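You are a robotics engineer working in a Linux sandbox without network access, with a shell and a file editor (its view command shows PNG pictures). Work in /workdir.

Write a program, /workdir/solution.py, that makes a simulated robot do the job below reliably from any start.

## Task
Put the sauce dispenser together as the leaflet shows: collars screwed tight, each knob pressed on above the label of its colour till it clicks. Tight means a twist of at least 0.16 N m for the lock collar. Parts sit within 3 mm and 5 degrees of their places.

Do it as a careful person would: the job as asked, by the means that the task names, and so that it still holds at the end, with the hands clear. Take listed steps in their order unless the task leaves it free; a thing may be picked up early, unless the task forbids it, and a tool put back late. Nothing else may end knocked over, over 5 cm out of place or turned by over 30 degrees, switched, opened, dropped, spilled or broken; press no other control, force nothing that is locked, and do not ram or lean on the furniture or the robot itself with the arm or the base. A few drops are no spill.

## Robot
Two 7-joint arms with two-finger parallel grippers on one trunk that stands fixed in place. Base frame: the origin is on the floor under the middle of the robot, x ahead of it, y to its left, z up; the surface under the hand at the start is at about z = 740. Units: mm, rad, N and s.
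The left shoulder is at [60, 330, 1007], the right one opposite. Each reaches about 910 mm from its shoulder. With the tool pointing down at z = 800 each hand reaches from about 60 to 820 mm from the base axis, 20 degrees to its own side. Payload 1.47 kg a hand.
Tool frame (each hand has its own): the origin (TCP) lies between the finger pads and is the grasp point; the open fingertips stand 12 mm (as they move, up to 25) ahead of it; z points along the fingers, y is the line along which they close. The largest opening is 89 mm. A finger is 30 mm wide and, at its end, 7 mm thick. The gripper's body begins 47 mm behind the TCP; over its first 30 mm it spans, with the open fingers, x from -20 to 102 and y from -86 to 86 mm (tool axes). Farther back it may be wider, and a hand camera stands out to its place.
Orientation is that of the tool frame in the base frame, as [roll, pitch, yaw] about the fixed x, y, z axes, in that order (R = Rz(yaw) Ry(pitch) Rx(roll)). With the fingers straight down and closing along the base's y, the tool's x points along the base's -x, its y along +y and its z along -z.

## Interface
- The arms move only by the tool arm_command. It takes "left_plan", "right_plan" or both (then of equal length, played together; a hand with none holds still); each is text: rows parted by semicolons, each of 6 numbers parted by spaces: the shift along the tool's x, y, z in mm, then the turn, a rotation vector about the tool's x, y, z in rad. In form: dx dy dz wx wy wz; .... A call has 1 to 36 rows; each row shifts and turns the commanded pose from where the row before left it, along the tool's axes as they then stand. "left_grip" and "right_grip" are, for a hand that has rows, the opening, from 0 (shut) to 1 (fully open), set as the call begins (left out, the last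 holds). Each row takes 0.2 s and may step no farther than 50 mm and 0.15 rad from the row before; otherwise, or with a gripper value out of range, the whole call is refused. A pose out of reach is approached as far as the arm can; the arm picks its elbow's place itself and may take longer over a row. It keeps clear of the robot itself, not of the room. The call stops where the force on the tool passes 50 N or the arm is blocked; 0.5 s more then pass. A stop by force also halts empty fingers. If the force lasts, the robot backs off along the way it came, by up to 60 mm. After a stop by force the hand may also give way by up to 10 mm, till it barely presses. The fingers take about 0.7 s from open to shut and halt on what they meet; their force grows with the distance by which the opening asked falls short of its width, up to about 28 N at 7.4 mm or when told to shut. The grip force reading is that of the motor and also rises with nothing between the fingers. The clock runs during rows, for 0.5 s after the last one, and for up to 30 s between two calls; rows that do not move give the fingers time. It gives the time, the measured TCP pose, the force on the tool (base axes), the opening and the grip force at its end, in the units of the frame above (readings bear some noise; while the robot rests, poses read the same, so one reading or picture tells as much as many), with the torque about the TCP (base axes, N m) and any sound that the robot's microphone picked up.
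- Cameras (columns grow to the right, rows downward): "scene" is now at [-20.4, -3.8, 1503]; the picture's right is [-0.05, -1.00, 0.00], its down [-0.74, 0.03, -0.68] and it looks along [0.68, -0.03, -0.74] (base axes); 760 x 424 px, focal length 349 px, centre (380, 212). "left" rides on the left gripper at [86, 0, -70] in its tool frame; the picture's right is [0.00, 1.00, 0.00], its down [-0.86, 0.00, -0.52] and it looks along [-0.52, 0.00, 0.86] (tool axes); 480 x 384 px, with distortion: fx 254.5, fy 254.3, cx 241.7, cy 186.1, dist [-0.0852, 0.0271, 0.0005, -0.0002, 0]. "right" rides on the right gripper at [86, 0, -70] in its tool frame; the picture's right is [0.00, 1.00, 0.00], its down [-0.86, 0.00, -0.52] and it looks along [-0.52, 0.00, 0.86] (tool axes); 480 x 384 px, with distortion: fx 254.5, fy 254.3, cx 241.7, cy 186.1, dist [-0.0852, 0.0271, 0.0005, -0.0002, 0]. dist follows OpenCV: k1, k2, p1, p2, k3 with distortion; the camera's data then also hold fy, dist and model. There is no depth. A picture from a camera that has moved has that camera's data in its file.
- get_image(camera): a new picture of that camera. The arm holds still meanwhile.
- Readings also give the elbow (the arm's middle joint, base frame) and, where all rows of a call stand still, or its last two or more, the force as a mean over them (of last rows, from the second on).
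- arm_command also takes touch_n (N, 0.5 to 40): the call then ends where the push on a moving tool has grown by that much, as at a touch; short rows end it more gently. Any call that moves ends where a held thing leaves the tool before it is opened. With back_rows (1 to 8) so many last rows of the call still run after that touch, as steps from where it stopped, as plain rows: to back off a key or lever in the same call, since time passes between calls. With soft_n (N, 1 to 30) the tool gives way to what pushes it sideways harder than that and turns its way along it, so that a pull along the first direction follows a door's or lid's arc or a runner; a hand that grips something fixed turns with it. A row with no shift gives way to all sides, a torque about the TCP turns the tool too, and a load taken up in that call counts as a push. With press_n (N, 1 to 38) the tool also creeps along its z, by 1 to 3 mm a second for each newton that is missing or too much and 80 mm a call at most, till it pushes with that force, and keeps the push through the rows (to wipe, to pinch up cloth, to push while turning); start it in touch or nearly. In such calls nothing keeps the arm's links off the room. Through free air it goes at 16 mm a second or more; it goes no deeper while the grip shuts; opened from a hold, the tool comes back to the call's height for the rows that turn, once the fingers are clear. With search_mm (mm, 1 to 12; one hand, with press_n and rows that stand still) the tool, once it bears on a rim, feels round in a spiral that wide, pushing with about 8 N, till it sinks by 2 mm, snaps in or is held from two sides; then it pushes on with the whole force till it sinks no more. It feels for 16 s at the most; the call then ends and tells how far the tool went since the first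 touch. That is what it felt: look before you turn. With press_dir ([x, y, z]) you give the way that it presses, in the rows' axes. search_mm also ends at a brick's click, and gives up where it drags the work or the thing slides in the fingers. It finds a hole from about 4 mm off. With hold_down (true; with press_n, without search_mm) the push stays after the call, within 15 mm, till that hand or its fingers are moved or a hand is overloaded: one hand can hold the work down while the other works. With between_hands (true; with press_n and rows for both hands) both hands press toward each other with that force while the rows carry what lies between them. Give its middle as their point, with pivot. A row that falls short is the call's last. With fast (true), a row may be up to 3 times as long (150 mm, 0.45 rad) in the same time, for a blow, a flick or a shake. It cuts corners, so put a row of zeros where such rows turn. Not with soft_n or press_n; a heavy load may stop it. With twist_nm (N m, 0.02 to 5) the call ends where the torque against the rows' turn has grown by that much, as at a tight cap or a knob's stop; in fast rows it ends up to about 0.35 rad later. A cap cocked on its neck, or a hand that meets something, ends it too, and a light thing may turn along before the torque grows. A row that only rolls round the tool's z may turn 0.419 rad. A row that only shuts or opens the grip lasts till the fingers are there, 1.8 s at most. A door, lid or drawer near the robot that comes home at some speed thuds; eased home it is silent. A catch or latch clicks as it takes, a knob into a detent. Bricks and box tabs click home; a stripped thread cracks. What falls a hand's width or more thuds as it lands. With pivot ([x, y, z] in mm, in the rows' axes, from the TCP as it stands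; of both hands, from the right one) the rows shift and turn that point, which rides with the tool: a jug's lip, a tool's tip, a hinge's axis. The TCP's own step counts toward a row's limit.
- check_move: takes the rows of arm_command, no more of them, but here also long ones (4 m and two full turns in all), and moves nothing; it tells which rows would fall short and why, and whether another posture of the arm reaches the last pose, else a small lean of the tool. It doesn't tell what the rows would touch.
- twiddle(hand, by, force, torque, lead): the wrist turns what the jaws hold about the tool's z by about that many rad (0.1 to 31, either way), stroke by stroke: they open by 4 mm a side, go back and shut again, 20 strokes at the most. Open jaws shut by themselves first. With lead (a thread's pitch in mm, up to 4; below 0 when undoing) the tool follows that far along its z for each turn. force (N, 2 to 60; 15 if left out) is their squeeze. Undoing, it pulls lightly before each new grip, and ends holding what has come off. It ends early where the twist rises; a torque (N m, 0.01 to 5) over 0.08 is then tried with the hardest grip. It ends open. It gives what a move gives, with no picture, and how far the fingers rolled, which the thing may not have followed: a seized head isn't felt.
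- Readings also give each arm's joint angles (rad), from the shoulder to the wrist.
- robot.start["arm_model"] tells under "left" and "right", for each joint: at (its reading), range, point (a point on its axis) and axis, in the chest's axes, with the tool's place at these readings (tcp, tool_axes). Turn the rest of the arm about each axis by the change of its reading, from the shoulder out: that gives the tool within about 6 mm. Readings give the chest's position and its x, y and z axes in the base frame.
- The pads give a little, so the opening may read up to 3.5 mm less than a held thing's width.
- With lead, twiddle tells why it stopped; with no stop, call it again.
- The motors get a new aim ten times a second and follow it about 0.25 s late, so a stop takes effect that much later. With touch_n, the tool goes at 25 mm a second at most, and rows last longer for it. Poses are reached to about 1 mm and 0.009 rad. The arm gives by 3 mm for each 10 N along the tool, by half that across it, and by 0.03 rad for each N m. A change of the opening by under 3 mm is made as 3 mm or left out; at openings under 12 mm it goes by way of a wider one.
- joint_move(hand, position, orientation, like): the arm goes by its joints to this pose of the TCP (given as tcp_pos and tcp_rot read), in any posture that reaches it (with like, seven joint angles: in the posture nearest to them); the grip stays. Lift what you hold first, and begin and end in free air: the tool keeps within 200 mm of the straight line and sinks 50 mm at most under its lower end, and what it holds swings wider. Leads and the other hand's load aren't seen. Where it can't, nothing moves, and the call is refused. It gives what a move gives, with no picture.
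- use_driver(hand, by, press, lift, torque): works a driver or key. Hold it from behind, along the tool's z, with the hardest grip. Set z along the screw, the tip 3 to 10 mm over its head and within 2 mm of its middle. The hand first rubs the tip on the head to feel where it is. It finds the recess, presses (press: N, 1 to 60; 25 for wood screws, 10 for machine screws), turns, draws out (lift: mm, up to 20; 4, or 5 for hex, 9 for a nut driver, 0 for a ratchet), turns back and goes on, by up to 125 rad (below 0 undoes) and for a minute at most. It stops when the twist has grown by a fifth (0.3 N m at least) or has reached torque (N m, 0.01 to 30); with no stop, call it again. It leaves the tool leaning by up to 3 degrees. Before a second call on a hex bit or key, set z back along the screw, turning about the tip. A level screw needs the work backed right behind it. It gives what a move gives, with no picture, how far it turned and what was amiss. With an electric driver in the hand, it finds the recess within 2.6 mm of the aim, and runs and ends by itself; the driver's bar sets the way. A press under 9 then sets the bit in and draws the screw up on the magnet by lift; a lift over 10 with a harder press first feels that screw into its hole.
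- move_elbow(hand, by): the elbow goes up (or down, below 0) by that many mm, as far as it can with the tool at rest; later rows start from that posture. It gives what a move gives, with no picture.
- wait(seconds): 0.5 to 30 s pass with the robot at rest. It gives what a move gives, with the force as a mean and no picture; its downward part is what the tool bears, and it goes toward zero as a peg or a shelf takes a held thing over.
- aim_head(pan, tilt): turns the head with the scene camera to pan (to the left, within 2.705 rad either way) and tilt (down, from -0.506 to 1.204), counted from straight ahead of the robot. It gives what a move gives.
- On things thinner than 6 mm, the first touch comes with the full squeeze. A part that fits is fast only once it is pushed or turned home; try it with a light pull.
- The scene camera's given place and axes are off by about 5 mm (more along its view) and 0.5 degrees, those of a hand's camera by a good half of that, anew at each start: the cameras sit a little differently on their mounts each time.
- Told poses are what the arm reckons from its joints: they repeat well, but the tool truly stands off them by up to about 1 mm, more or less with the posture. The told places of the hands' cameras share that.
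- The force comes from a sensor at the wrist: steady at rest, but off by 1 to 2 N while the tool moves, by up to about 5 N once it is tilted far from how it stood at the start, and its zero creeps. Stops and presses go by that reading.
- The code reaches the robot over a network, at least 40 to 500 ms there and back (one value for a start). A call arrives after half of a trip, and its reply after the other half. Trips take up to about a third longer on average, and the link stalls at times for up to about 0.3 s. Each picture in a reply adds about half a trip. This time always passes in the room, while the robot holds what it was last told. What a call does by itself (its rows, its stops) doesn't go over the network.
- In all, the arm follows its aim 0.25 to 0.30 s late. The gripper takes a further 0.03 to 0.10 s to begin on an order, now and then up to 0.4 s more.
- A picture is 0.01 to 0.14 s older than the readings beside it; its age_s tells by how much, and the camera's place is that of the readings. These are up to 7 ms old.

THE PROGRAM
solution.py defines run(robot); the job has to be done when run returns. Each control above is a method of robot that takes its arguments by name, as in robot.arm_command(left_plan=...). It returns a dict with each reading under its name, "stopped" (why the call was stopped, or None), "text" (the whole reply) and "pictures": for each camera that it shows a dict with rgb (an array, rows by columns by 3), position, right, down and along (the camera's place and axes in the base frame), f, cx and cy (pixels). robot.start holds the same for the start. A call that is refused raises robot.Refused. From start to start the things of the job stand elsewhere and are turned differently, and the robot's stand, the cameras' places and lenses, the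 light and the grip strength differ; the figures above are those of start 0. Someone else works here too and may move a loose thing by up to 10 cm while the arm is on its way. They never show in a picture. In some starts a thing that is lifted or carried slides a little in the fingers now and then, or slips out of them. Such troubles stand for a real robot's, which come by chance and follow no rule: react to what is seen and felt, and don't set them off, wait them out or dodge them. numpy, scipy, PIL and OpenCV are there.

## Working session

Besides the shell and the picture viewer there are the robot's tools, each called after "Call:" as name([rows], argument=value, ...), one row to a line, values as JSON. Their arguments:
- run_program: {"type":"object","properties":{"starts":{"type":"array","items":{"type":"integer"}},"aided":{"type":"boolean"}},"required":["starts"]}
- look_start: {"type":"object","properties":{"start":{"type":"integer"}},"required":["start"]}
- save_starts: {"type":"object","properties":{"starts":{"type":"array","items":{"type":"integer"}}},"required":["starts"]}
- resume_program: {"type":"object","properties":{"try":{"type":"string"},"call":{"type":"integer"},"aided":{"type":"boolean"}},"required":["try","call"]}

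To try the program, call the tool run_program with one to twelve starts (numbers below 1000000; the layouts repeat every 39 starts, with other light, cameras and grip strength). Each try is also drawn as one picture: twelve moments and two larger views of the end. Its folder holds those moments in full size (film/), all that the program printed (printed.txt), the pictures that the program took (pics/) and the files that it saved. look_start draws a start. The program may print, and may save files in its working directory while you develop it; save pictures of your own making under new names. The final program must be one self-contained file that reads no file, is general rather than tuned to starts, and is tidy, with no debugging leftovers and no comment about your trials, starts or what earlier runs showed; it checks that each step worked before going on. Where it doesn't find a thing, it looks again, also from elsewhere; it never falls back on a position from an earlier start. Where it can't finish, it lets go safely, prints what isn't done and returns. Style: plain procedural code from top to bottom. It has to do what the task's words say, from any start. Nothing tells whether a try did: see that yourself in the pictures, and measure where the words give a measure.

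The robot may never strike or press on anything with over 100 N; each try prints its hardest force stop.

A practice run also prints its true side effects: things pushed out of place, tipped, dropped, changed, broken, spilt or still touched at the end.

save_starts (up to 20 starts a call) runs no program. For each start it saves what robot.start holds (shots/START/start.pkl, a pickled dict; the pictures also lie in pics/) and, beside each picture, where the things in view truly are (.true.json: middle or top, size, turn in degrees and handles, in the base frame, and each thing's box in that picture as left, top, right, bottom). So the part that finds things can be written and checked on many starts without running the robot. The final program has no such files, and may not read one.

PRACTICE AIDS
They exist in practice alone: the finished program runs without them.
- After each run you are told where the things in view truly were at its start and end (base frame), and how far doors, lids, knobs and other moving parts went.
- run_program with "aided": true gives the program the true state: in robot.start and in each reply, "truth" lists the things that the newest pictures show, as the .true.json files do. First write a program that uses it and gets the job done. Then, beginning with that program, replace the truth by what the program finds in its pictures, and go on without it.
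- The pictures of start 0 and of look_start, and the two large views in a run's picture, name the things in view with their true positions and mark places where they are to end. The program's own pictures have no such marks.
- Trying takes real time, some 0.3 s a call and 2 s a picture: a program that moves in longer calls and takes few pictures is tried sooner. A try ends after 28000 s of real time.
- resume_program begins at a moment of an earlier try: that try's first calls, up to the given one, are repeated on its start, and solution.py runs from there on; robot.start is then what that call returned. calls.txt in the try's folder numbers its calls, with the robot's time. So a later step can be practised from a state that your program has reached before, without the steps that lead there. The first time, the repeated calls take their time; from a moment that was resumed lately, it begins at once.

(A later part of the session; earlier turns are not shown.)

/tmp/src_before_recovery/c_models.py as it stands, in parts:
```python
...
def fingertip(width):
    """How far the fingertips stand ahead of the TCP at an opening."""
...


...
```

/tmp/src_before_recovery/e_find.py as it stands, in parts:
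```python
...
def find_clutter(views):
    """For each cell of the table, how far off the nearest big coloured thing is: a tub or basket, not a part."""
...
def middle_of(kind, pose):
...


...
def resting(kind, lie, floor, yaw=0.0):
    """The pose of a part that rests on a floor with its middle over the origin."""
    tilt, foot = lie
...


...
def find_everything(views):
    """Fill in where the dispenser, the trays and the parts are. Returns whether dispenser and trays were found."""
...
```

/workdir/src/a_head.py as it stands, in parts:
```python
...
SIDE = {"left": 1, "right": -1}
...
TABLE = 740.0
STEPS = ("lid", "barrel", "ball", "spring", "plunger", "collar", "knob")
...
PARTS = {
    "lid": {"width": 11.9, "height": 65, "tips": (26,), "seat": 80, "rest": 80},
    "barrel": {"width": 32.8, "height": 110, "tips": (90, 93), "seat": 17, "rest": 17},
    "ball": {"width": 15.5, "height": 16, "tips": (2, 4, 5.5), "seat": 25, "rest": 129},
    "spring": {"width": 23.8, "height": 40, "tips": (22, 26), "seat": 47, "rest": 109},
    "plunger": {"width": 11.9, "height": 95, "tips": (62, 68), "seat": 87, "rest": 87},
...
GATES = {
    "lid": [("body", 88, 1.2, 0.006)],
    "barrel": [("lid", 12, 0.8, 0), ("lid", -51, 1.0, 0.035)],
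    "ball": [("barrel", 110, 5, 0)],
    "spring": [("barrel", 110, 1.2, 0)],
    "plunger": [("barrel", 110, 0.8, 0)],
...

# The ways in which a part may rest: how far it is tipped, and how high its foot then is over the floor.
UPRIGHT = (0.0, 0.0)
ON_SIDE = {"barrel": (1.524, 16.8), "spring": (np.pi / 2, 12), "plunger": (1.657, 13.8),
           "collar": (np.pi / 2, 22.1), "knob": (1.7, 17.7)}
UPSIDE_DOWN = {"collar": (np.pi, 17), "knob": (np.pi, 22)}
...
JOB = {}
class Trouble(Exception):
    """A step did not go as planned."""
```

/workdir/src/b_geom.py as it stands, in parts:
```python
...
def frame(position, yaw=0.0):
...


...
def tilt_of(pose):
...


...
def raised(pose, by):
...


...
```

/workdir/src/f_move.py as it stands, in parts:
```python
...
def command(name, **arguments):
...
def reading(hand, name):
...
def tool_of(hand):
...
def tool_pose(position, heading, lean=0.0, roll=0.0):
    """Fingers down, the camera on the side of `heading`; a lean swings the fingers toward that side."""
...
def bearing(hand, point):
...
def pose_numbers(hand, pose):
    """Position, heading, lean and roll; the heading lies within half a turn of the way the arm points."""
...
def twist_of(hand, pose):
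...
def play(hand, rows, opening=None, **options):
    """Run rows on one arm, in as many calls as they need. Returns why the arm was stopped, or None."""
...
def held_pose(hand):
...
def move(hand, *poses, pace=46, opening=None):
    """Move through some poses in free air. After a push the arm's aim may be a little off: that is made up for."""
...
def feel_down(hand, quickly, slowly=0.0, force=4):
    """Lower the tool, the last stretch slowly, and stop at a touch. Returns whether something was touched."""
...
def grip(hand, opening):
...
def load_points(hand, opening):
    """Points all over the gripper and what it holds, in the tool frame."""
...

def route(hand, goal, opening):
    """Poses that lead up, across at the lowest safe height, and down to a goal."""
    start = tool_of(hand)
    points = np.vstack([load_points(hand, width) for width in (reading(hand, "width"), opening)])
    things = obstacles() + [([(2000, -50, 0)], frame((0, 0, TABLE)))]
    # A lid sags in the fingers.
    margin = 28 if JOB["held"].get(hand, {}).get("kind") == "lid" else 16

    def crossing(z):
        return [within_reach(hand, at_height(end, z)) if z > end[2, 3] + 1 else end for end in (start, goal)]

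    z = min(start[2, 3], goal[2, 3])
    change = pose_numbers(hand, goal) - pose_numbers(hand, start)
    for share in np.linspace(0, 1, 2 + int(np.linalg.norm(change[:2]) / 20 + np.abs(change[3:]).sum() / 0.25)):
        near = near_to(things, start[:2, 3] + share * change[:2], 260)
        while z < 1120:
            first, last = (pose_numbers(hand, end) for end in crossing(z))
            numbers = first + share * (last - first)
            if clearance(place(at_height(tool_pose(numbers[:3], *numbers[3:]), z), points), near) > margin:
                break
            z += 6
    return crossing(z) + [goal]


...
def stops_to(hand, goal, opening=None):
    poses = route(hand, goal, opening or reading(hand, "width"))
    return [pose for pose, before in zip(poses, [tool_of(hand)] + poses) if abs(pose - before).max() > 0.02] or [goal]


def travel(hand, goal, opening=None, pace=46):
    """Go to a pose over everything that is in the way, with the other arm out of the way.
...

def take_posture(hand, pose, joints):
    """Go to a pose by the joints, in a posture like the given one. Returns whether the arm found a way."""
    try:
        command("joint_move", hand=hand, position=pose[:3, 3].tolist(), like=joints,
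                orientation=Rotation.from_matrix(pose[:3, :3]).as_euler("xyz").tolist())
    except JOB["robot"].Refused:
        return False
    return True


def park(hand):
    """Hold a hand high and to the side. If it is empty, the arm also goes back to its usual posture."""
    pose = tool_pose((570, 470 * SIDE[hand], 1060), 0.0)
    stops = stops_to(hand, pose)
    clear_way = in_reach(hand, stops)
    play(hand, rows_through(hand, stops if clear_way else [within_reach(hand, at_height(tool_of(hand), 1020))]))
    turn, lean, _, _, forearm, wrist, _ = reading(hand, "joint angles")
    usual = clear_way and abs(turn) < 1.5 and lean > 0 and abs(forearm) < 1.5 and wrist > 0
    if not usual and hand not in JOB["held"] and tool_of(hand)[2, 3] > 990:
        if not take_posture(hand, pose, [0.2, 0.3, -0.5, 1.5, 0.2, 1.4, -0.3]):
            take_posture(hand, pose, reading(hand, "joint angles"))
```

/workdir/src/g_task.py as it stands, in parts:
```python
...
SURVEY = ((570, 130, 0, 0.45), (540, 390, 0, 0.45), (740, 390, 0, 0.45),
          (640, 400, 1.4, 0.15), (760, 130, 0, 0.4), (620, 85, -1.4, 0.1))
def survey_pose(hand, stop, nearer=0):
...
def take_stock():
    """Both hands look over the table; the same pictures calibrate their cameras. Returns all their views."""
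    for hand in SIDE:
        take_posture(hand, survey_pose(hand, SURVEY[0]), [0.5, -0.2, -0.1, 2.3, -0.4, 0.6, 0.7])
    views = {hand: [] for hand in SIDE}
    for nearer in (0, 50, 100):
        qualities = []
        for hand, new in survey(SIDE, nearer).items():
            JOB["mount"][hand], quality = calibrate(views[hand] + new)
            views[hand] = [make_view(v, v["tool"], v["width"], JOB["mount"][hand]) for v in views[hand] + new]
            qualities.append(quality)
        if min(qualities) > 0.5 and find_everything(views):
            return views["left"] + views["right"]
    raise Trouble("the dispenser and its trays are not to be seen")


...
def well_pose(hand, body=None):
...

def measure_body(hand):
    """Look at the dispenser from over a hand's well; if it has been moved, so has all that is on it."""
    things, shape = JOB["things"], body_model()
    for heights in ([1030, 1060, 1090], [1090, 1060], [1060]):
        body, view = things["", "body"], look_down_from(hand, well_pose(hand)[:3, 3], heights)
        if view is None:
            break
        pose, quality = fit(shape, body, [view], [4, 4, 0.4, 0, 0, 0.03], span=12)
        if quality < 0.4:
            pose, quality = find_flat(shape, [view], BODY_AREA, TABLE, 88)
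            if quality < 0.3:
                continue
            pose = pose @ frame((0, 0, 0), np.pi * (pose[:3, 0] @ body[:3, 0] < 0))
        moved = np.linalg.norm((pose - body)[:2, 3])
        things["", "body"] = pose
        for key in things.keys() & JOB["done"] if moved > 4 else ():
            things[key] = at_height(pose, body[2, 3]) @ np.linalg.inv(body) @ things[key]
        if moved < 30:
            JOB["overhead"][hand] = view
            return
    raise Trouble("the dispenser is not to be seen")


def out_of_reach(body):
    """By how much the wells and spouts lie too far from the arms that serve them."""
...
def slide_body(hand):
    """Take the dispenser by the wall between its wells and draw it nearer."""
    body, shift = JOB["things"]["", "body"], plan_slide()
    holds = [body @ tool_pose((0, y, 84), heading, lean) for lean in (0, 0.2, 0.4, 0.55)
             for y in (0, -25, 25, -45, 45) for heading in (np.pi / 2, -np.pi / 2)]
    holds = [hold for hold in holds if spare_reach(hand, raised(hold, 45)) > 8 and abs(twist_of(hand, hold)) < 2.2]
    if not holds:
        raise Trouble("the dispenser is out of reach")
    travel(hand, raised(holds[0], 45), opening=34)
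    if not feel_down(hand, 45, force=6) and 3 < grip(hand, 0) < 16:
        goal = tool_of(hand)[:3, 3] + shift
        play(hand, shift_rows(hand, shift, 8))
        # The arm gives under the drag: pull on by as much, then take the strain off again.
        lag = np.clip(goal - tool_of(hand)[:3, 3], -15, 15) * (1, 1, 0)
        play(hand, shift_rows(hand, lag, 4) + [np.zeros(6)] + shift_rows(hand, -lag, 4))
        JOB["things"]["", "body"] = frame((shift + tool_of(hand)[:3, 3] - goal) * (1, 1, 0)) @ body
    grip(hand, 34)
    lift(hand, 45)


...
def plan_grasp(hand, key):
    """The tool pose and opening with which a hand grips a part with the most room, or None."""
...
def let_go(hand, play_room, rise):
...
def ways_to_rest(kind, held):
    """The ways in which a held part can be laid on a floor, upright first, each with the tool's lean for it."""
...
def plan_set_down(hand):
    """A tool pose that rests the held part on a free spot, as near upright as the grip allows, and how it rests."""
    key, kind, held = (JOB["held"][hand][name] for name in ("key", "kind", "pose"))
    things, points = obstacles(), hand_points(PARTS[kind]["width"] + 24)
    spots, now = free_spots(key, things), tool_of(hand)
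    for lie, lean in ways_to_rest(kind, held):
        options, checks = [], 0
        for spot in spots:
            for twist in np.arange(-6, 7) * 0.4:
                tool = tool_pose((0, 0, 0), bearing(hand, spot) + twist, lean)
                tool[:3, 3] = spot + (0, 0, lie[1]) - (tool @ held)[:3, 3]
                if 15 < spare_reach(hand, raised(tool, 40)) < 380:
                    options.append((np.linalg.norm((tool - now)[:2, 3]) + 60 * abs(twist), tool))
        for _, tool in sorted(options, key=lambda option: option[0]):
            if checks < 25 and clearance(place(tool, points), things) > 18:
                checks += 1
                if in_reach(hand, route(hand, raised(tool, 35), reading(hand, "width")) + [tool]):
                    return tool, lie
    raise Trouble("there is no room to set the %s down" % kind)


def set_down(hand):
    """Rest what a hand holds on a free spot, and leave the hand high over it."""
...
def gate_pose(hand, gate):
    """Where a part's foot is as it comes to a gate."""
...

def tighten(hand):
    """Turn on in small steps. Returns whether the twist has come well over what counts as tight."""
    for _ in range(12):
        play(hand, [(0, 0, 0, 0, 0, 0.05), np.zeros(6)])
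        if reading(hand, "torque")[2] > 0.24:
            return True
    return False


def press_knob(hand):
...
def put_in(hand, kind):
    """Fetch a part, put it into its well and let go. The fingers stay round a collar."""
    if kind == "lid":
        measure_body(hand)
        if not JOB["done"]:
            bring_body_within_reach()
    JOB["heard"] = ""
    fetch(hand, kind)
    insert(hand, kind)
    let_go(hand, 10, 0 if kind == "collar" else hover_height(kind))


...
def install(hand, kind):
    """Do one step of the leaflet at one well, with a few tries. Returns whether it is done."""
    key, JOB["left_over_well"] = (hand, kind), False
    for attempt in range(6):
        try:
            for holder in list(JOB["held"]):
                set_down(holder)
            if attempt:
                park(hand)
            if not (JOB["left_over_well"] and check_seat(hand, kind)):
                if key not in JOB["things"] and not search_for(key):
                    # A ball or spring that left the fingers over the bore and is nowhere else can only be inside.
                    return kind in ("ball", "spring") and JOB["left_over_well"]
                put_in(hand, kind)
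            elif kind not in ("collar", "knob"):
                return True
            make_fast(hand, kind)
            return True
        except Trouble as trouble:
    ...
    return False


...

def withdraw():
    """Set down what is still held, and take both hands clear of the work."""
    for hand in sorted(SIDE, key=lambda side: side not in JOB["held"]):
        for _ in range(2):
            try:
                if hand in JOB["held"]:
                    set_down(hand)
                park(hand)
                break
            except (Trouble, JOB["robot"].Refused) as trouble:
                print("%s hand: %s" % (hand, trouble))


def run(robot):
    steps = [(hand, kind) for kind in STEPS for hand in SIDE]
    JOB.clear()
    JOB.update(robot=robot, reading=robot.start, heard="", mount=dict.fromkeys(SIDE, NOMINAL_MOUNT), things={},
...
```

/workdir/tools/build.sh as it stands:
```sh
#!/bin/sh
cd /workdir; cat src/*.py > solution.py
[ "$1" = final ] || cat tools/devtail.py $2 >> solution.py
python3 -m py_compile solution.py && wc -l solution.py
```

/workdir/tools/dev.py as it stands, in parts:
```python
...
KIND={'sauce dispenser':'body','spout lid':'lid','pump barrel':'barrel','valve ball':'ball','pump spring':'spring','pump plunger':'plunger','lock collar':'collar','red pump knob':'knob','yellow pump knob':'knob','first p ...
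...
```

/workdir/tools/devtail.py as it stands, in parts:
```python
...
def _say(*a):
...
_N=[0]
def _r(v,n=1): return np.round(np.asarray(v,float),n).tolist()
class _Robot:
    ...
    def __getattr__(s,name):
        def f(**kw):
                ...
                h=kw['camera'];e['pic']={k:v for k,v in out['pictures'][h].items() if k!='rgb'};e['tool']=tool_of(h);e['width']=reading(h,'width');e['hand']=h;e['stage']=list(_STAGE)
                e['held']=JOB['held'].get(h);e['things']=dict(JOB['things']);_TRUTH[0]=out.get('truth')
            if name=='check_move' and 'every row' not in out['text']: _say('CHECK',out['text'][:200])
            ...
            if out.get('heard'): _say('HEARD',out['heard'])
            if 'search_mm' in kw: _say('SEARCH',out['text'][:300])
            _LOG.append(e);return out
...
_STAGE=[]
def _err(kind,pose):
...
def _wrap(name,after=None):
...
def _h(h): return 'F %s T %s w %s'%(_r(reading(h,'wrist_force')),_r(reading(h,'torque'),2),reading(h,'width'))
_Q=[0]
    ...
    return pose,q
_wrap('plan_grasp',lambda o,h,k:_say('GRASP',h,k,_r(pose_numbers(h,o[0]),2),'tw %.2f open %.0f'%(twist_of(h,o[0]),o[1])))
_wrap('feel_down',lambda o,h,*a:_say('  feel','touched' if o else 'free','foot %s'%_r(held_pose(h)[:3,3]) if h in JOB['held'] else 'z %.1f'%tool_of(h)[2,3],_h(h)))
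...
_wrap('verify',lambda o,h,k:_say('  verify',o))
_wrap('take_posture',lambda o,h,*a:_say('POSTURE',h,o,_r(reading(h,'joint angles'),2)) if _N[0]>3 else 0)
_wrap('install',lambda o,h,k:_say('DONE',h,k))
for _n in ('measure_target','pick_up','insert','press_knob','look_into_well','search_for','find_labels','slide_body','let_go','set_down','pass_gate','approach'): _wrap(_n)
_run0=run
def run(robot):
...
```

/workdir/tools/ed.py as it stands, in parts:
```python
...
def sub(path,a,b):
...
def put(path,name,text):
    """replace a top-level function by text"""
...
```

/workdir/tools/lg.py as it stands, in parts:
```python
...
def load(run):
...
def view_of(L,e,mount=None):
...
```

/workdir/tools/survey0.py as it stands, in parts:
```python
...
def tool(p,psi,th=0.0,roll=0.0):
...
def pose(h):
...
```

```bash
cd /workdir && cat > /tmp/movers.py <<'EOF'
exec(open('/workdir/tools/lg.py').read())
import os
for d in sorted(glob.glob('/workdir/runs/01[6-8]_*'))+sorted(glob.glob('/workdir/runs/020_*')):
    run=os.path.basename(d)
    if not os.path.exists(d+'/log.pkl'): continue
    L=pickle.load(open(d+'/log.pkl','rb'))
    E=[e for e in L['log'] if e['call']=='get_image' and e['reply'].get('truth')]
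    last={};out=[]
    for e in E:
        for t in e['reply']['truth']:
            k=KIND.get(t['name'])
            if k in('body','tray'):
                c=np.array(t['centre'])
                if t['name'] in last and np.linalg.norm(c-last[t['name']])>12:
                    out.append('%s t=%.0f #%d d=%s %s'%(t['name'],e['reply']['t'],e['n'],np.round(c-last[t['name']]),e['stage'][:2]))
                last[t['name']]=c
    if out: print(run,out)
EOF
python3 /tmp/movers.py; ls runs/018_start0; cat runs/018_start0/printed.txt | tail -5; sed -n 1,12p runs/018_start0/calls.txt | cut -c1-200
```

```text
calls.txt
film
film.png
log.pkl
log.txt
pics
printed.txt
solution.py
Refused: it found no way there; nothing moved

done 2 of 14, 96 calls, sim 180 s, real 397 s
1 4.7 s joint_move
2 9.1 s joint_move
3 10.0 s arm_command
4 10.1 s get_image
5 10.3 s get_image
6 12.7 s arm_command
7 12.8 s get_image
8 13.0 s get_image
9 15.8 s arm_command
10 16.1 s get_image
11 16.3 s get_image
12 21.2 s arm_commandTraceback (most recent call last):
  File "/tmp/movers.py", line 15, in <module>
    out.append('%s t=%.0f #%d d=%s %s'%(t['name'],e['reply']['t'],e['n'],np.round(c-last[t['name']]),e['stage'][:2]))
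                                                  ~~~~~~~~~~^^^^^
KeyError: 't'
```

```bash
cd /workdir && sed -i "s/e\['reply'\]\['t'\]/0/" /tmp/movers.py && cat >> /tmp/movers.py <<'EOF'
print('--- parts moved before they were picked')
for d in sorted(glob.glob('/workdir/runs/01[7-8]_*')):
    run=os.path.basename(d)
    if not os.path.exists(d+'/log.txt'): continue
    for l in open(d+'/log.txt'):
        if 'TROUBLE' in l: print(run,l.strip()[:140])
EOF
python3 /tmp/movers.py
```

```text
016_start0 ["sauce dispenser t=0 #29 d=[-13. -73.   0.] [('measure_body', 'right')]", "sauce dispenser t=0 #39 d=[-99.  48.   0.] [('measure_body', 'right')]"]
017_start0 ["sauce dispenser t=0 #32 d=[-107.    3.    0.] [('measure_body', 'right')]"]
017_start10 ["sauce dispenser t=0 #32 d=[-23.  28.   0.] [('measure_body', 'right')]"]
017_start12 ["sauce dispenser t=0 #32 d=[-43. -16.   0.] [('measure_body', 'left')]"]
017_start3 ["sauce dispenser t=0 #32 d=[-149.   40.    0.] [('measure_body', 'right')]"]
017_start5 ["sauce dispenser t=0 #32 d=[-48. -18.   0.] [('measure_body', 'right')]"]
017_start7 ["sauce dispenser t=0 #32 d=[-23.  -2.   0.] [('measure_body', 'right')]"]
017_start8 ["sauce dispenser t=0 #32 d=[-89. -44.   0.] [('measure_body', 'left')]"]
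018_start0 ["sauce dispenser t=0 #35 d=[-107.    3.    0.] [('measure_body', 'right')]"]
018_start14 ["sauce dispenser t=0 #35 d=[-45.  18.   0.] [('measure_body', 'right')]"]
018_start17 ["sauce dispenser t=0 #35 d=[-95.   9.   0.] [('measure_body', 'right')]"]
018_start19 ["sauce dispenser t=0 #35 d=[-64.   4.   0.] [('measure_body', 'right')]"]
018_start3 ["sauce dispenser t=0 #35 d=[-149.   40.    0.] [('measure_body', 'right')]"]
018_start5 ["sauce dispenser t=0 #33 d=[-52.  29.   0.] [('measure_body', 'right')]", "sauce dispenser t=0 #47 d=[-11.  -5.   0.] [('measure_body', 'right')]"]
018_start6 ["sauce dispenser t=0 #35 d=[-107.   13.    0.] [('measure_body', 'left')]"]
018_start7 ["sauce dispenser t=0 #35 d=[-23.  -4.   0.] [('measure_body', 'right')]"]
018_start8 ["sauce dispenser t=0 #35 d=[-91. -46.   0.] [('measure_body', 'left')]"]
020_start13 ["second pump tray t=0 #61 d=[10. 23.  0.] [('install', 'right', 'lid'), ('insert', 'right', 'lid')]"]
--- parts moved before they were picked
017_start0 248.0 #139 TROUBLE in ('approach', 'left', 'ball') the left arm did not get where it was sent: out of reach
017_start0 254.1 #141 TROUBLE in ('set_down', 'left') the left arm did not get where it was sent: out of reach
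017_start0 255.9 #143 TROUBLE in ('set_down', 'left') the left arm did not get where it was sent: out of reach
017_start0 255.9 #143 TROUBLE in ('install', 'left', 'ball') the ball could not be fitted
017_start10 494.8 #271 TROUBLE in ('measure_loose', 'left', 'collar') the collar is not where it was
017_start2 551.4 #337 TROUBLE in ('measure_loose', 'right', 'knob') the knob is not where it was
017_start3 130.6 #63 TROUBLE in ('approach', 'right', 'lid') the lid slipped out of the fingers
017_start3 264.4 #146 TROUBLE in ('approach', 'left', 'barrel') the left arm did not get where it was sent: out of reach
017_start3 290.7 #160 TROUBLE in ('approach', 'left', 'barrel') the left arm did not get where it was sent: out of reach
017_start3 296.0 #161 TROUBLE in ('set_down', 'left') the barrel slipped out of the fingers
017_start3 296.0 #161 TROUBLE in ('install', 'left', 'barrel') the barrel could not be fitted
017_start5 337.6 #181 TROUBLE in ('approach', 'left', 'spring') the left arm did not get where it was sent: out of reach
017_start5 366.1 #196 TROUBLE in ('approach', 'left', 'spring') the left arm did not get where it was sent: out of reach
017_start5 392.6 #211 TROUBLE in ('approach', 'left', 'spring') the left arm did not get where it was sent: out of reach
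017_start5 392.6 #211 TROUBLE in ('install', 'left', 'spring') the spring could not be fitted
017_start7 357.7 #185 TROUBLE in ('approach', 'left', 'spring') the left arm did not get where it was sent: out of reach
017_start7 387.4 #200 TROUBLE in ('approach', 'left', 'spring') the left arm did not get where it was sent: out of reach
017_start7 416.4 #215 TROUBLE in ('approach', 'left', 'spring') the left arm did not get where it was sent: out of reach
017_start7 416.4 #215 TROUBLE in ('install', 'left', 'spring') the spring could not be fitted
017_start8 445.4 #216 TROUBLE in ('approach', 'right', 'plunger') the right arm did not get where it was sent: out of reach
017_start8 451.6 #218 TROUBLE in ('set_down', 'right') the right arm did not get where it was sent: out of reach
017_start8 512.7 #248 TROUBLE in ('approach', 'right', 'collar') the right arm did not get where it was sent: out of reach
017_start8 596.8 #296 TROUBLE in ('screw_collar', 'right') the right arm did not get where it was sent: out of reach
017_start8 655.0 #323 TROUBLE in ('install', 'right', 'collar') the collar could not be fitted
018_start17 305.8 #189 TROUBLE in ('measure_loose', 'right', 'spring') the spring is not where it was
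018_start17 335.1 #210 TROUBLE in ('measure_loose', 'right', 'spring') the spring is not where it was
018_start17 384.5 #238 TROUBLE in ('search_for', 'right', 'spring') the spring is not to be found
018_start17 384.5 #238 TROUBLE in ('install', 'right', 'spring') the spring could not be fitted
018_start24 547.8 #369 TROUBLE in ('measure_loose', 'left', 'knob') the knob is not where it was
018_start24 574.8 #387 TROUBLE in ('measure_loose', 'left', 'knob') the knob is not where it was
018_start24 619.2 #415 TROUBLE in ('search_for', 'left', 'knob') the knob is not to be found
018_start24 619.2 #415 TROUBLE in ('install', 'left', 'knob') the knob could not be fitted
018_start3 365.2 #228 TROUBLE in ('measure_loose', 'left', 'spring') the spring is not where it was
018_start7 607.6 #341 TROUBLE in ('measure_loose', 'left', 'collar') the collar is not where it was
018_start7 812.1 #444 TROUBLE in ('approach', 'right', 'knob') the knob slipped out of the fingers
018_start7 864.3 #472 TROUBLE in ('search_for', 'right', 'knob') the knob is not to be found
018_start7 864.3 #472 TROUBLE in ('install', 'right', 'knob') the knob could not be fitted
018_start9 369.3 #258 TROUBLE in ('measure_loose', 'right', 'collar') the collar is not where it was
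```

```bash
cd /workdir && grep -h -E "screwed|tighten" runs/018_*/log.txt | awk '{$1="";$2="";print}' | cut -c1-110 | sort | head -50; python3 - <<'EOF'
import pickle,glob,numpy as np
for d in sorted(glob.glob('/workdir/runs/018_*')):
    L=pickle.load(open(d+'/log.pkl','rb'))['log']
    out=[]
    for h in('left','right'):
        g=[e['reply'][h+'_grasp_force'] for e in L if h+'_grasp_force' in e['reply']]
        z=[e['reply'][h+'_torque'][2] for e in L if e['call']=='arm_command' and e['args'].get(h+'_grip')==0 and abs(e['reply'][h+'_width']-43.5)<2]
        out.append((h,max(g),np.round(z,2).tolist()))
    print(d[-11:],out)
EOF
```

```text
  screwed 12.482
  screwed 12.486
  screwed 12.486999999999998
  screwed 12.488999999999999
  screwed 12.491
  screwed 12.491999999999999
  screwed 12.492999999999999
  screwed 12.496999999999996
  screwed 12.503
  screwed 12.504
  screwed 12.518999999999998
  screwed 12.519000000000002
  screwed 12.524999999999999
  screwed 12.526
  screwed 12.549
  screwed 12.555
  screwed 12.56
  screwed 12.560999999999998
  screwed 12.570000000000002
  screwed 12.592999999999998
  tighten True F [-0.1, 0.6, 0.1] T [-0.08, -0.04, 0.25] w 43.6
  tighten True F [-0.2, -0.9, -0.2] T [0.07, -0.02, 0.25] w 42.2
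  tighten True F [-0.3, -0.3, 0.1] T [-0.02, 0.01, 0.26] w 42.9
  tighten True F [-0.3, -0.4, -0.8] T [0.01, -0.06, 0.27] w 43.2
  tighten True F [-0.4, -0.5, -0.2] T [0.05, -0.05, 0.25] w 42.9
  tighten True F [-0.7, 2.7, -0.1] T [-0.01, 0.02, 0.28] w 43.7
  tighten True F [-0.9, 1.5, 0.9] T [0.16, 0.05, 0.26] w 44.2
  tighten True F [-1.2, -2.0, 0.9] T [-0.22, -0.09, 0.26] w 44.1
  tighten True F [-1.7, -0.1, 0.0] T [-0.03, -0.01, 0.26] w 43.2
  tighten True F [-2.2, 0.4, 0.9] T [-0.1, 0.06, 0.27] w 43.9
  tighten True F [-2.2, 1.0, 0.3] T [0.06, 0.1, 0.25] w 42.0
  tighten True F [-2.4, 0.0, 0.0] T [0.01, 0.1, 0.27] w 43.9
  tighten True F [-2.5, 1.8, 0.6] T [-0.03, 0.04, 0.25] w 43.6
  tighten True F [-2.9, 1.2, 1.1] T [-0.03, 0.02, 0.25] w 43.2
  tighten True F [-3.8, 1.7, 0.2] T [0.03, -0.01, 0.26] w 43.7
  tighten True F [0.0, -0.2, -0.2] T [-0.03, -0.04, 0.26] w 43.2
  tighten True F [0.0, -0.7, -0.3] T [-0.08, -0.04, 0.25] w 41.5
  tighten True F [0.4, 0.7, 0.1] T [0.07, 0.09, 0.25] w 42.9
  tighten True F [0.7, -0.3, 0.2] T [0.05, 0.09, 0.26] w 42.5
  tighten True F [3.3, 0.0, -0.3] T [0.07, -0.02, 0.27] w 43.9
/018_start0 [('left', 28.4, []), ('right', 28.4, [])]
018_start14 [('left', 28.4, [0.0, 0.01, 0.01, 0.02, 0.03]), ('right', 28.5, [0.0, -0.01, 0.0, -0.01, 0.0])]
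018_start17 [('left', 28.4, []), ('right', 28.5, [])]
018_start19 [('left', 27.8, [0.02, 0.0, 0.01, 0.02, 0.01]), ('right', 27.5, [0.0, 0.0, 0.0, 0.0, 0.0])]
018_start24 [('left', 28.6, [-0.01, 0.0, 0.0, 0.01, 0.01]), ('right', 28.7, [-0.03, -0.03, -0.03, -0.04, -0.02])]
/018_start3 [('left', 28.5, [0.01, 0.01, 0.01, 0.01, 0.0]), ('right', 28.6, [-0.01, -0.01, -0.01, -0.01, -0.01])]
018_start34 [('left', 23.5, [0.01, 0.01, 0.01, 0.01, 0.02]), ('right', 23.8, [0.02, 0.02, 0.01, 0.01, 0.03])]
/018_start5 [('left', 24.6, [-0.01, 0.0, -0.01, -0.01, 0.0]), ('right', 24.9, [0.01, 0.0, 0.0, 0.0])]
/018_start6 [('left', 28.7, [0.0, -0.01, -0.02, 0.01, -0.01]), ('right', 28.4, [0.0, 0.0, -0.01, 0.0, 0.0])]
/018_start7 [('left', 28.8, [0.01, 0.01, 0.02, 0.03, 0.02]), ('right', 28.6, [0.0, 0.0, -0.01, 0.0, 0.01])]
/018_start8 [('left', 28.5, [-0.04, -0.04, -0.04, -0.04, -0.04]), ('right', 28.6, [0.0, -0.01, -0.01, -0.04, -0.01])]
/018_start9 [('left', 28.6, [0.01, 0.01, 0.01, 0.0, 0.0]), ('right', 28.5, [-0.01, -0.02, -0.01, -0.01, -0.01])]
```

```bash
cd /workdir && cat > /tmp/e1.py <<'EOF'
exec(open('/workdir/tools/ed.py').read())
put(F,'take_posture','''
def take_posture(hand, pose, joints):
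    """Go to a pose by the joints: in a posture like the given one or, failing that, like the present one."""
    for like in (joints, reading(hand, "joint angles")):
        try:
            return command("joint_move", hand=hand, position=pose[:3, 3].tolist(), like=like,
                           orientation=Rotation.from_matrix(pose[:3, :3]).as_euler("xyz").tolist())
        except JOB["robot"].Refused:
            continue
    return None
''')
sub(F,'''        if not take_posture(hand, pose, [0.2, 0.3, -0.5, 1.5, 0.2, 1.4, -0.3]):
            take_posture(hand, pose, reading(hand, "joint angles"))''','''        take_posture(hand, pose, [0.2, 0.3, -0.5, 1.5, 0.2, 1.4, -0.3])''')
sub(G,'''        take_posture(hand, survey_pose(hand, SURVEY[0]), [0.5, -0.2, -0.1, 2.3, -0.4, 0.6, 0.7])
''','''        if not take_posture(hand, survey_pose(hand, SURVEY[0]), [0.5, -0.2, -0.1, 2.3, -0.4, 0.6, 0.7]):
            move(hand, survey_pose(hand, SURVEY[0]))
''')
sub(G,'''        measure_body(hand)
    raise Trouble("the place for the %s is not to be seen" % kind)''','''        measure_body(hand)
        if not JOB["done"] and out_of_reach(JOB["things"]["", "body"]) > 6:
            raise Trouble("the dispenser has been moved out of reach")
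    raise Trouble("the place for the %s is not to be seen" % kind)''')
put(G,'screw_collar','''
def come_down_to(hand, goal, opening):
    """Go to a pose at a well: straight if the hand is already over it, else by way of a pose that is."""
    if np.linalg.norm((tool_of(hand) - goal)[:2, 3]) > 25:
        travel(hand, raised(goal, 80), opening=opening)
    grip(hand, opening)
    move(hand, goal, pace=20)


def screw_collar(hand):
    """Turn the collar down the barrel's thread, stroke by stroke, till it is tight."""
    axis, width = gate_pose(hand, GATES["collar"][-1])[:3, 3], PARTS["collar"]["width"]
    axis[:2] += np.clip(well_pose(hand)[:2, 3] - axis[:2], -1.2, 1.2)
    for _ in range(8):
        z = axis[2] - 3.5 - min(JOB["turned"], THREAD_TURN) * THREAD_LEAD + fingertip(width)
        start = tool_pose((axis[0], axis[1], z), bearing(hand, axis) + 2.3)
        if np.linalg.norm((tool_of(hand) - start)[:3, 3]) < 5 and JOB["turned"]:
            back = pose_numbers(hand, start)[3] - pose_numbers(hand, tool_of(hand))[3]
            play(hand, [(0, 0, 0, 0, 0, -back / 14)] * 14)
        come_down_to(hand, start, width + 9)
        if abs(grip(hand, 0) - width) > 4:
            grip(hand, width + 9)
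            raise Trouble("the jaws did not close on the collar")
        tight = screw_stroke(hand)
        grip(hand, width + 9)
        if tight:
            # The barrel has turned along until its flange met the rails: set it midway between them again.
            grip(hand, 0)
            play(hand, [(0, 0, 0, 0, 0, -0.0125)] * 4)
            grip(hand, width + 9)
            return
    raise Trouble("the collar does not come tight")


def screw_stroke(hand):
    """Turn the gripped collar as far as the wrist goes, slowly near the thread's end. Returns whether it is tight."""
    steps, before = [], pose_numbers(hand, tool_of(hand))[3]
    while sum(steps) < 4.5:
        steps.append(0.25 if JOB["turned"] + sum(steps) < THREAD_TURN - 2 else 0.125)
    stopped = play(hand, [(0, 0, step * THREAD_LEAD, 0, 0, step) for step in steps], twist_nm=0.1)
    tight = bool(stopped) and tighten(hand)
    stroke = before - pose_numbers(hand, tool_of(hand))[3]
    if tight and JOB["turned"] + stroke < 0.65 * THREAD_TURN:
        # Tight so soon, the collar is cocked: back it off.
        play(hand, [(0, 0, -stroke * THREAD_LEAD / 20, 0, 0, -stroke / 20)] * 20)
        return False
    JOB["turned"] += stroke
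    return tight
''')
put(G,'tighten','''
def tighten(hand):
    """Turn on in small steps. Returns whether the twist has come well over what counts as tight."""
    twists = []
    while len(twists) < 12 and max(twists, default=0) < 0.24:
        play(hand, [(0, 0, 0, 0, 0, 0.05), np.zeros(6)])
        twists.append(reading(hand, "torque")[2])
    return max(twists) > 0.2
''')
sub(G,'''    grip(hand, 0)
    move(hand, tool_pose(top + (0, 0, fingertip(0) + 7), pose_numbers(hand, tool_of(hand))[3]), pace=12)
''','''    come_down_to(hand, tool_pose(top + (0, 0, fingertip(0) + 7), pose_numbers(hand, tool_of(hand))[3]), 0)
''')
sub(G,'''    JOB["heard"] = ""
    fetch''','''    JOB.update(heard="", turned=0.0)
    fetch''')
sub(G,'''    key, JOB["left_over_well"] = (hand, kind), False
''','''    key = hand, kind
    JOB["left_over_well"] = False
''')
sub(A,'''# The ways in which a part may rest''','''# The collar's thread: how far it leads for each radian, and by how much it turns till it is tight.
THREAD_LEAD = 3.0 / (2 * np.pi)
THREAD_TURN = 4 * np.pi

# The ways in which a part may rest''')
put(G,'withdraw','''
def withdraw():
    """Set down what is still held, at the worst right under the hand, and take both hands clear of the work."""
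    for hand in sorted(SIDE, key=lambda side: side not in JOB["held"]):
        for attempt in range(3):
            try:
                if hand in JOB["held"] and attempt < 2:
                    set_down(hand)
                elif hand in JOB["held"]:
                    feel_down(hand, tool_of(hand)[2, 3] - TABLE)
                    let_go(hand, 24, 100)
                park(hand)
                break
            except (Trouble, JOB["robot"].Refused) as trouble:
                print("%s hand: %s" % (hand, trouble))
''')
sub(F,'''    points = np.vstack([load_points(hand, width) for width in (reading(hand, "width"), opening)])''','''    widths = {reading(hand, "width"), reading(hand, "width") if opening is None else opening}
    points = np.vstack([load_points(hand, width) for width in widths])''')
sub(F,'def route(hand, goal, opening):','def route(hand, goal, opening=None):')
sub(F,'poses = route(hand, goal, opening or reading(hand, "width"))','poses = route(hand, goal, opening)')
sub(G,'route(hand, raised(tool, 35), reading(hand, "width"))','route(hand, raised(tool, 35))')
T='tools/devtail.py'
s=open(T).read()
i=s.index("_wrap('plan_grasp'");j=s.index("_run0=run")
s=s[:i]+'''_wrap('plan_grasp',lambda o,h,k:_say('GRASP',h,k,*([_r(pose_numbers(h,o[0]),2),'tw %.2f open %.0f'%(twist_of(h,o[0]),o[1])] if o else ['none'])))
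_wrap('feel_down',lambda o,h,*a:_say('  feel','touched' if o else 'free','foot %s'%_r(held_pose(h)[:3,3]) if h in JOB['held'] else 'z %.1f'%tool_of(h)[2,3],_h(h)))
_wrap('plan_slide',lambda o:_say('SLIDE',o))
_wrap('plan_set_down',lambda o,h:_say('SETDOWN',h,_r(pose_numbers(h,o[0]),2),o[1]))
_wrap('measure_loose',lambda o,k,p,v:_say('  loose',k,'q %.2f'%_Q[0],*([_r(middle_of(k,o)),_err(k,o)] if o is not None else ['none'])))
_wrap('measure_held',lambda o,h,v,s:_say('  held',JOB['held'][h]['kind'],'q %.2f'%_Q[0],_err(JOB['held'][h]['kind'],held_pose(h))))
_wrap('measure_seated',lambda o,h,k,*a:_say('  seated',k,'q %.2f'%o[1],_r(o[0][:3,3]),_err(k,o[0])) if _STAGE[-1][0]!='bore_contrast' else 0)
_wrap('measure_body',lambda o,h:_say('  body q %.2f'%_Q[0],_err('body',JOB['things']['','body'])))
_wrap('bore_contrast',lambda o,h,k,v:_say('  bore',k,'%.3f'%o))
_wrap('screw_collar',lambda o,h:_say('  screwed %.2f'%JOB['turned']))
_wrap('tighten',lambda o,h:_say('  tighten',o,_h(h)))
_wrap('check_seat',lambda o,h,k:_say('  check_seat',h,k,o))
_wrap('search_for',lambda o,k:_say('SEARCHED',k,o,*([_r(middle_of(k[1],JOB['things'][k])),_err(k[1],JOB['things'][k])] if o else [])))
_wrap('inspect',lambda o,k,s,v:_say('  inspect',k,_r(s),o is not None))
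_wrap('find_everything',lambda o,v:_say('FOUND',o,'missing',[(h,k) for h in SIDE for k in STEPS if (h,k) not in JOB['things']]))
_wrap('take_posture',lambda o,h,*a:_say('POSTURE',h,bool(o),_r(reading(h,'joint angles'),2)) if _N[0]>3 else 0)
_wrap('install',lambda o,h,k:_say('DONE' if o else 'FAILED',h,k))
for _n in ('measure_target','pick_up','insert','press_knob','look_into_well','find_labels','slide_body','let_go','set_down','pass_gate','approach','measure_from_above'): _wrap(_n)
'''+s[j:]
s=s.replace("e['held']=JOB['held'].get(h);","e['held']=dict(JOB['held'][h]) if h in JOB['held'] else None;")
s=s.replace("'search_mm' in kw: _say('SEARCH'","'search_mm' in kw: _say('SPIRAL'")
open(T,'w').write(s)
EOF
python3 /tmp/e1.py && tools/build.sh && cat tools/stats.py && cat > /tmp/t1.py <<'EOF'
exec(open('/workdir/tools/lg.py').read())
import time,os,sys
for d in sorted(glob.glob('/workdir/runs/018_*'))[int(sys.argv[1])::2]:
    run=os.path.basename(d)
    L,E=load(run);E=E[:12]
    JOB.clear();JOB.update(things={},sought={(h,k):[] for h in SIDE for k in STEPS},done=[],held={},mount=L['mount'])
    V={h:[view_of(L,e) for e in E if e['hand']==h] for h in SIDE}
    t0=time.time();ok=find_everything(V);t1=time.time()-t0
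    T=[x for x in map(true_pose,{(t['name'],tuple(t['centre'])):t for e in E for t in e['reply']['truth']}.values()) if x[0]]
    bad=[];worst=0
    for h in SIDE:
        for k in STEPS:
            p=JOB['things'].get((h,k))
            if p is None: bad.append((h,k,'missing'));continue
            e=min(np.linalg.norm((p-q)[:2,3]) for kk,q in T if kk==k)
            if e>4: bad.append((h,k,round(e)))
            else: worst=max(worst,e)
    print(run,ok,'%.1fs'%t1,JOB['colour'],bad,'%.1f'%worst,flush=True)
EOF
(python3 /tmp/t1.py 0 > /tmp/o0 2>&1 & python3 /tmp/t1.py 1 > /tmp/o1 2>&1; wait; cat /tmp/o0 /tmp/o1)
```

```text
1919 solution.py
import sys,glob,re,numpy as np,collections
np.set_printoptions(precision=2,suppress=True,linewidth=200)
files=[f for p in sys.argv[1:] for f in sorted(glob.glob(f'/workdir/runs/{p}_start*/log.txt'))]
Q=collections.defaultdict(list);Er=collections.defaultdict(list);pokes=collections.defaultdict(list);bore=collections.defaultdict(list);dur=collections.defaultdict(list);misc=collections.defaultdict(list)
for f in files:
    n=0;t0=None;b=[]
    for l in open(f):
        w=l.split()
        if w[2]=='GRASP' and t0 is None: t0=float(w[0])
        if w[2] in('loose','held','seated'):
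            Q[w[2],w[3]].append(float(w[5]));m=re.search(r'err (\[.*?\])',l)
            if m: Er[w[2],w[3]].append(eval(m.group(1)))
        if w[2]=='held': n+=1
        if w[2]=='bore': b.append(float(w[4]))
        if w[2]=='screwed': misc['screwed'].append(float(w[3]))
        if w[2]=='DONE':
            pokes[w[4]].append(n-1-(w[4] in('barrel','collar')));n=0
            if t0: dur[w[4]].append(float(w[0])-t0)
            t0=None
            if len(b)>=2: bore[w[4]].append((b[-2],b[-1]))
            b=[]
for k in sorted(Q):
    e=np.array(Er[k]) if Er[k] else np.zeros((1,3))
    print(k,len(Q[k]),'q',np.percentile(Q[k],[0,10,50]),'rms',np.sqrt((e**2).mean(0)),'z range',e[:,2].min(),e[:,2].max())
for k in pokes: print(k,'pokes',pokes[k],'median s %.0f'%np.median(dur[k]))
for k in bore: print(k,' '.join('%.2f/%.2f'%x for x in bore[k]))
for k in misc: print(k,np.array(misc[k]))
018_start0 True 17.3s {'left': 'red', 'right': 'yellow'} [] 2.3
018_start17 True 16.6s {'left': 'red', 'right': 'yellow'} [] 2.0
018_start24 True 13.8s {'left': 'red', 'right': 'yellow'} [] 1.7
018_start34 True 11.8s {'left': 'red', 'right': 'yellow'} [('right', 'ball', 5)] 0.7
018_start6 True 14.8s {'left': 'red', 'right': 'yellow'} [] 2.1
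018_start8 True 15.1s {'left': 'red', 'right': 'yellow'} [] 3.0
018_start14 True 16.5s {'left': 'red', 'right': 'yellow'} [] 1.8
018_start19 True 15.8s {'left': 'red', 'right': 'yellow'} [] 3.1
018_start3 True 13.7s {'left': 'red', 'right': 'yellow'} [] 1.7
018_start5 True 12.0s {'left': 'red', 'right': 'yellow'} [] 1.4
018_start7 True 15.4s {'left': 'red', 'right': 'yellow'} [] 2.8
018_start9 True 13.7s {'left': 'red', 'right': 'yellow'} [] 1.6
```

```bash
cd /workdir && cat > /tmp/t2.py <<'EOF'
exec(open('/workdir/tools/lg.py').read())
import time
L,E=load('018_start9')
class R:
    class Refused(Exception): pass
    def check_move(s,**k): return {'text':'every row is in reach'}
rd=[e for e in L['log'] if 'left_tcp_pos' in e['reply']][8]['reply']
JOB.update(things=dict(E[14]['things']),sought={},done=[],held={},mount=L['mount'],robot=R(),reading=rd)
JOB['clutter']=find_clutter([view_of(L,e) for e in E[:12]])
def make_way(h): pass
print({k:np.round(v[:2,3]) for k,v in JOB['things'].items() if k[1] in('body','tray')})
keep=dict(JOB['things'])
for kind in ON_SIDE:
  for lie in [ON_SIDE[kind]]+([UPSIDE_DOWN[kind]] if kind in UPSIDE_DOWN else []):
    for yaw in (0,1.57,3.14,-1.57):
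        JOB['things']=dict(keep);key=('left',kind)
        pose=frame((400,200,0))@resting(kind,lie,TABLE,yaw);JOB['things'][key]=pose
        t0=time.time();g=plan_grasp('left',key);t1=time.time()-t0
        if g is None: print(kind,lie,yaw,'no grasp');continue
        held=np.linalg.inv(g[0])@pose
        W=ways_to_rest(kind,held)
        del JOB['things'][key];JOB['held']={'left':{'key':key,'kind':kind,'pose':held}}
        t0=time.time()
        try: tool,l2=plan_set_down('left');res=(np.round(pose_numbers('left',tool),2),'tilt %.2f foot %.1f'%(tilt_of(tool@held),(tool@held)[2,3]))
        except Trouble as t: res=t
        JOB['held']={}
        print(kind,'%.2f'%lie[0],yaw,'grasp',np.round(pose_numbers('left',g[0])[2:],2),'%.1fs'%t1,[(round(l[0],2),round(a,2),round(tilt_of(tool_pose((0,0,0),0,a)@held),2)) for l,a in W[:2]],res,'%.1fs'%(time.time()-t0))
EOF
python3 /tmp/t2.py 2>&1 | sed 's/np.float64//g'
```

```text
{('', 'body'): array([570.,  21.]), ('left', 'tray'): array([620., 275.]), ('right', 'tray'): array([ 621., -235.])}
barrel 1.52 0 grasp [772.43  -0.    -0.5    0.  ] 0.4s [(0.0, (1.02), (0.0)), (1.52, (-0.5), (1.52))] (array([447.37, 106.13, 792.04,   0.3 ,   1.02,  -0.  ]), 'tilt 0.00 foot 740.0') 0.5s
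barrel 1.52 1.57 grasp [772.43   1.57  -0.5    0.  ] 0.5s [(0.0, (1.02), (0.0)), (1.52, (-0.5), (1.52))] (array([447.37, 106.13, 792.04,   0.3 ,   1.02,  -0.  ]), 'tilt 0.00 foot 740.0') 0.6s
barrel 1.52 3.14 grasp [778.46  -0.     0.5    0.  ] 0.4s [(0.0, (-1.02), (0.0)), (1.52, (0.5), (1.52))] (array([435.12, 196.92, 848.12,   0.43,  -1.02,   0.  ]), 'tilt 0.00 foot 740.0') 0.6s
barrel 1.52 -1.57 grasp [772.43  -1.57  -0.5    0.  ] 0.4s [(0.0, (1.02), (0.0)), (1.52, (-0.5), (1.52))] (array([447.37, 106.13, 792.04,   0.3 ,   1.02,  -0.  ]), 'tilt 0.00 foot 740.0') 0.5s
spring (1.5707963267948966, 12) 0 no grasp
spring 1.57 1.57 grasp [770.47   1.57  -0.38   0.  ] 0.3s [(0.0, (1.19), (0.0)), (1.57, (-0.38), (1.57))] (array([425.51,  41.44, 769.38,  -0.67,   1.19,   0.  ]), 'tilt 0.00 foot 740.0') 0.5s
spring 1.57 3.14 grasp [770.47  -3.14  -0.38   0.  ] 0.3s [(0.0, (1.19), (0.0)), (1.57, (-0.38), (1.57))] (array([425.51,  41.44, 769.38,  -0.67,   1.19,   0.  ]), 'tilt 0.00 foot 740.0') 0.5s
spring 1.57 -1.57 grasp [770.47  -1.57  -0.38   0.  ] 0.3s [(0.0, (1.19), (0.0)), (1.57, (-0.38), (1.57))] (array([425.51,  41.44, 769.38,  -0.67,   1.19,   0.  ]), 'tilt 0.00 foot 740.0') 0.5s
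plunger (1.657, 13.8) 0 no grasp
plunger 1.66 1.57 grasp [771.54   1.57  -0.65   0.  ] 0.3s [(0.0, (1.01), (0.0)), (1.66, (-0.65), (1.66))] (array([438.83, 103.52, 790.17,   0.3 ,   1.01,   0.  ]), 'tilt 0.00 foot 740.0') 0.5s
plunger 1.66 3.14 grasp [770.34  -0.     0.65   0.  ] 0.3s [(0.0, (-1.01), (0.0))] (array([417.95, 127.95, 804.17,  -1.66,  -1.01,   0.  ]), 'tilt 0.00 foot 740.0') 0.8s
plunger 1.66 -1.57 grasp [771.54  -1.57  -0.65   0.  ] 0.3s [(0.0, (1.01), (0.0)), (1.66, (-0.65), (1.66))] (array([438.83, 103.52, 790.17,   0.3 ,   1.01,   0.  ]), 'tilt 0.00 foot 740.0') 0.5s
collar (1.5707963267948966, 22.1) 0 no grasp
collar 1.57 1.57 grasp [773.51   1.57  -0.5    0.  ] 0.2s [(0.0, (1.07), (0.0)), (1.57, (-0.5), (1.57))] (array([431.05,  37.07, 766.13,  -0.67,   1.07,  -0.  ]), 'tilt 0.00 foot 740.0') 0.6s
collar 1.57 3.14 grasp [768.77  -0.     0.95   0.  ] 0.2s [(0.0, (-0.62), (0.0)), (1.57, (0.95), (1.57))] (array([399.54, 163.34, 766.43,  -1.64,  -0.62,   0.  ]), 'tilt 0.00 foot 740.0') 1.0s
collar 1.57 -1.57 grasp [773.51  -1.57  -0.5    0.  ] 0.2s [(0.0, (1.07), (0.0)), (1.57, (-0.5), (1.57))] (array([431.05,  37.07, 766.13,  -0.67,   1.07,  -0.  ]), 'tilt 0.00 foot 740.0') 0.6s
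collar 3.14 0 grasp [767.37  -0.44   0.95   0.  ] 0.6s [(1.57, (-0.62), (1.57)), (3.14, (0.95), (3.14))] (array([399.28, 159.65, 771.3 ,  -1.64,  -0.62,   0.  ]), 'tilt 1.57 foot 762.1') 1.0s
collar 3.14 1.57 grasp [767.37  -0.36   0.95   0.  ] 0.6s [(1.57, (-0.62), (1.57)), (3.14, (0.95), (3.14))] (array([399.28, 159.65, 771.3 ,  -1.64,  -0.62,   0.  ]), 'tilt 1.57 foot 762.1') 1.0s
collar 3.14 3.14 grasp [767.37  -0.44   0.95  -0.  ] 0.6s [(1.57, (-0.62), (1.57)), (3.14, (0.95), (3.14))] (array([399.28, 159.65, 771.3 ,  -1.64,  -0.62,   0.  ]), 'tilt 1.57 foot 762.1') 1.0s
collar 3.14 -1.57 grasp [767.37  -0.35   0.95  -0.  ] 0.6s [(1.57, (-0.62), (1.57)), (3.14, (0.95), (3.14))] (array([399.28, 159.65, 771.3 ,  -1.64,  -0.62,   0.  ]), 'tilt 1.57 foot 762.1') 0.9s
knob (1.7, 17.7) 0 no grasp
knob (1.7, 17.7) 1.57 no grasp
knob (1.7, 17.7) 3.14 no grasp
knob (1.7, 17.7) -1.57 no grasp
knob 3.14 0 grasp [770.38  -1.7   -0.38   0.  ] 0.5s [(1.7, (1.06), (1.7)), (3.14, (-0.38), (3.14))] (array([434.2 ,  34.58, 765.86,  -0.67,   1.06,  -0.  ]), 'tilt 1.70 foot 757.7') 0.5s
knob 3.14 1.57 grasp [770.38  -1.62  -0.38   0.  ] 0.5s [(1.7, (1.06), (1.7)), (3.14, (-0.38), (3.14))] (array([434.2 ,  34.58, 765.86,  -0.67,   1.06,  -0.  ]), 'tilt 1.70 foot 757.7') 0.5s
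knob 3.14 3.14 grasp [770.38  -1.7   -0.38   0.  ] 0.5s [(1.7, (1.06), (1.7)), (3.14, (-0.38), (3.14))] (array([434.2 ,  34.58, 765.86,  -0.67,   1.06,  -0.  ]), 'tilt 1.70 foot 757.7') 0.5s
knob 3.14 -1.57 grasp [770.38  -1.61  -0.38   0.  ] 0.5s [(1.7, (1.06), (1.7)), (3.14, (-0.38), (3.14))] (array([434.2 ,  34.58, 765.86,  -0.67,   1.06,  -0.  ]), 'tilt 1.70 foot 757.7') 0.5s
```

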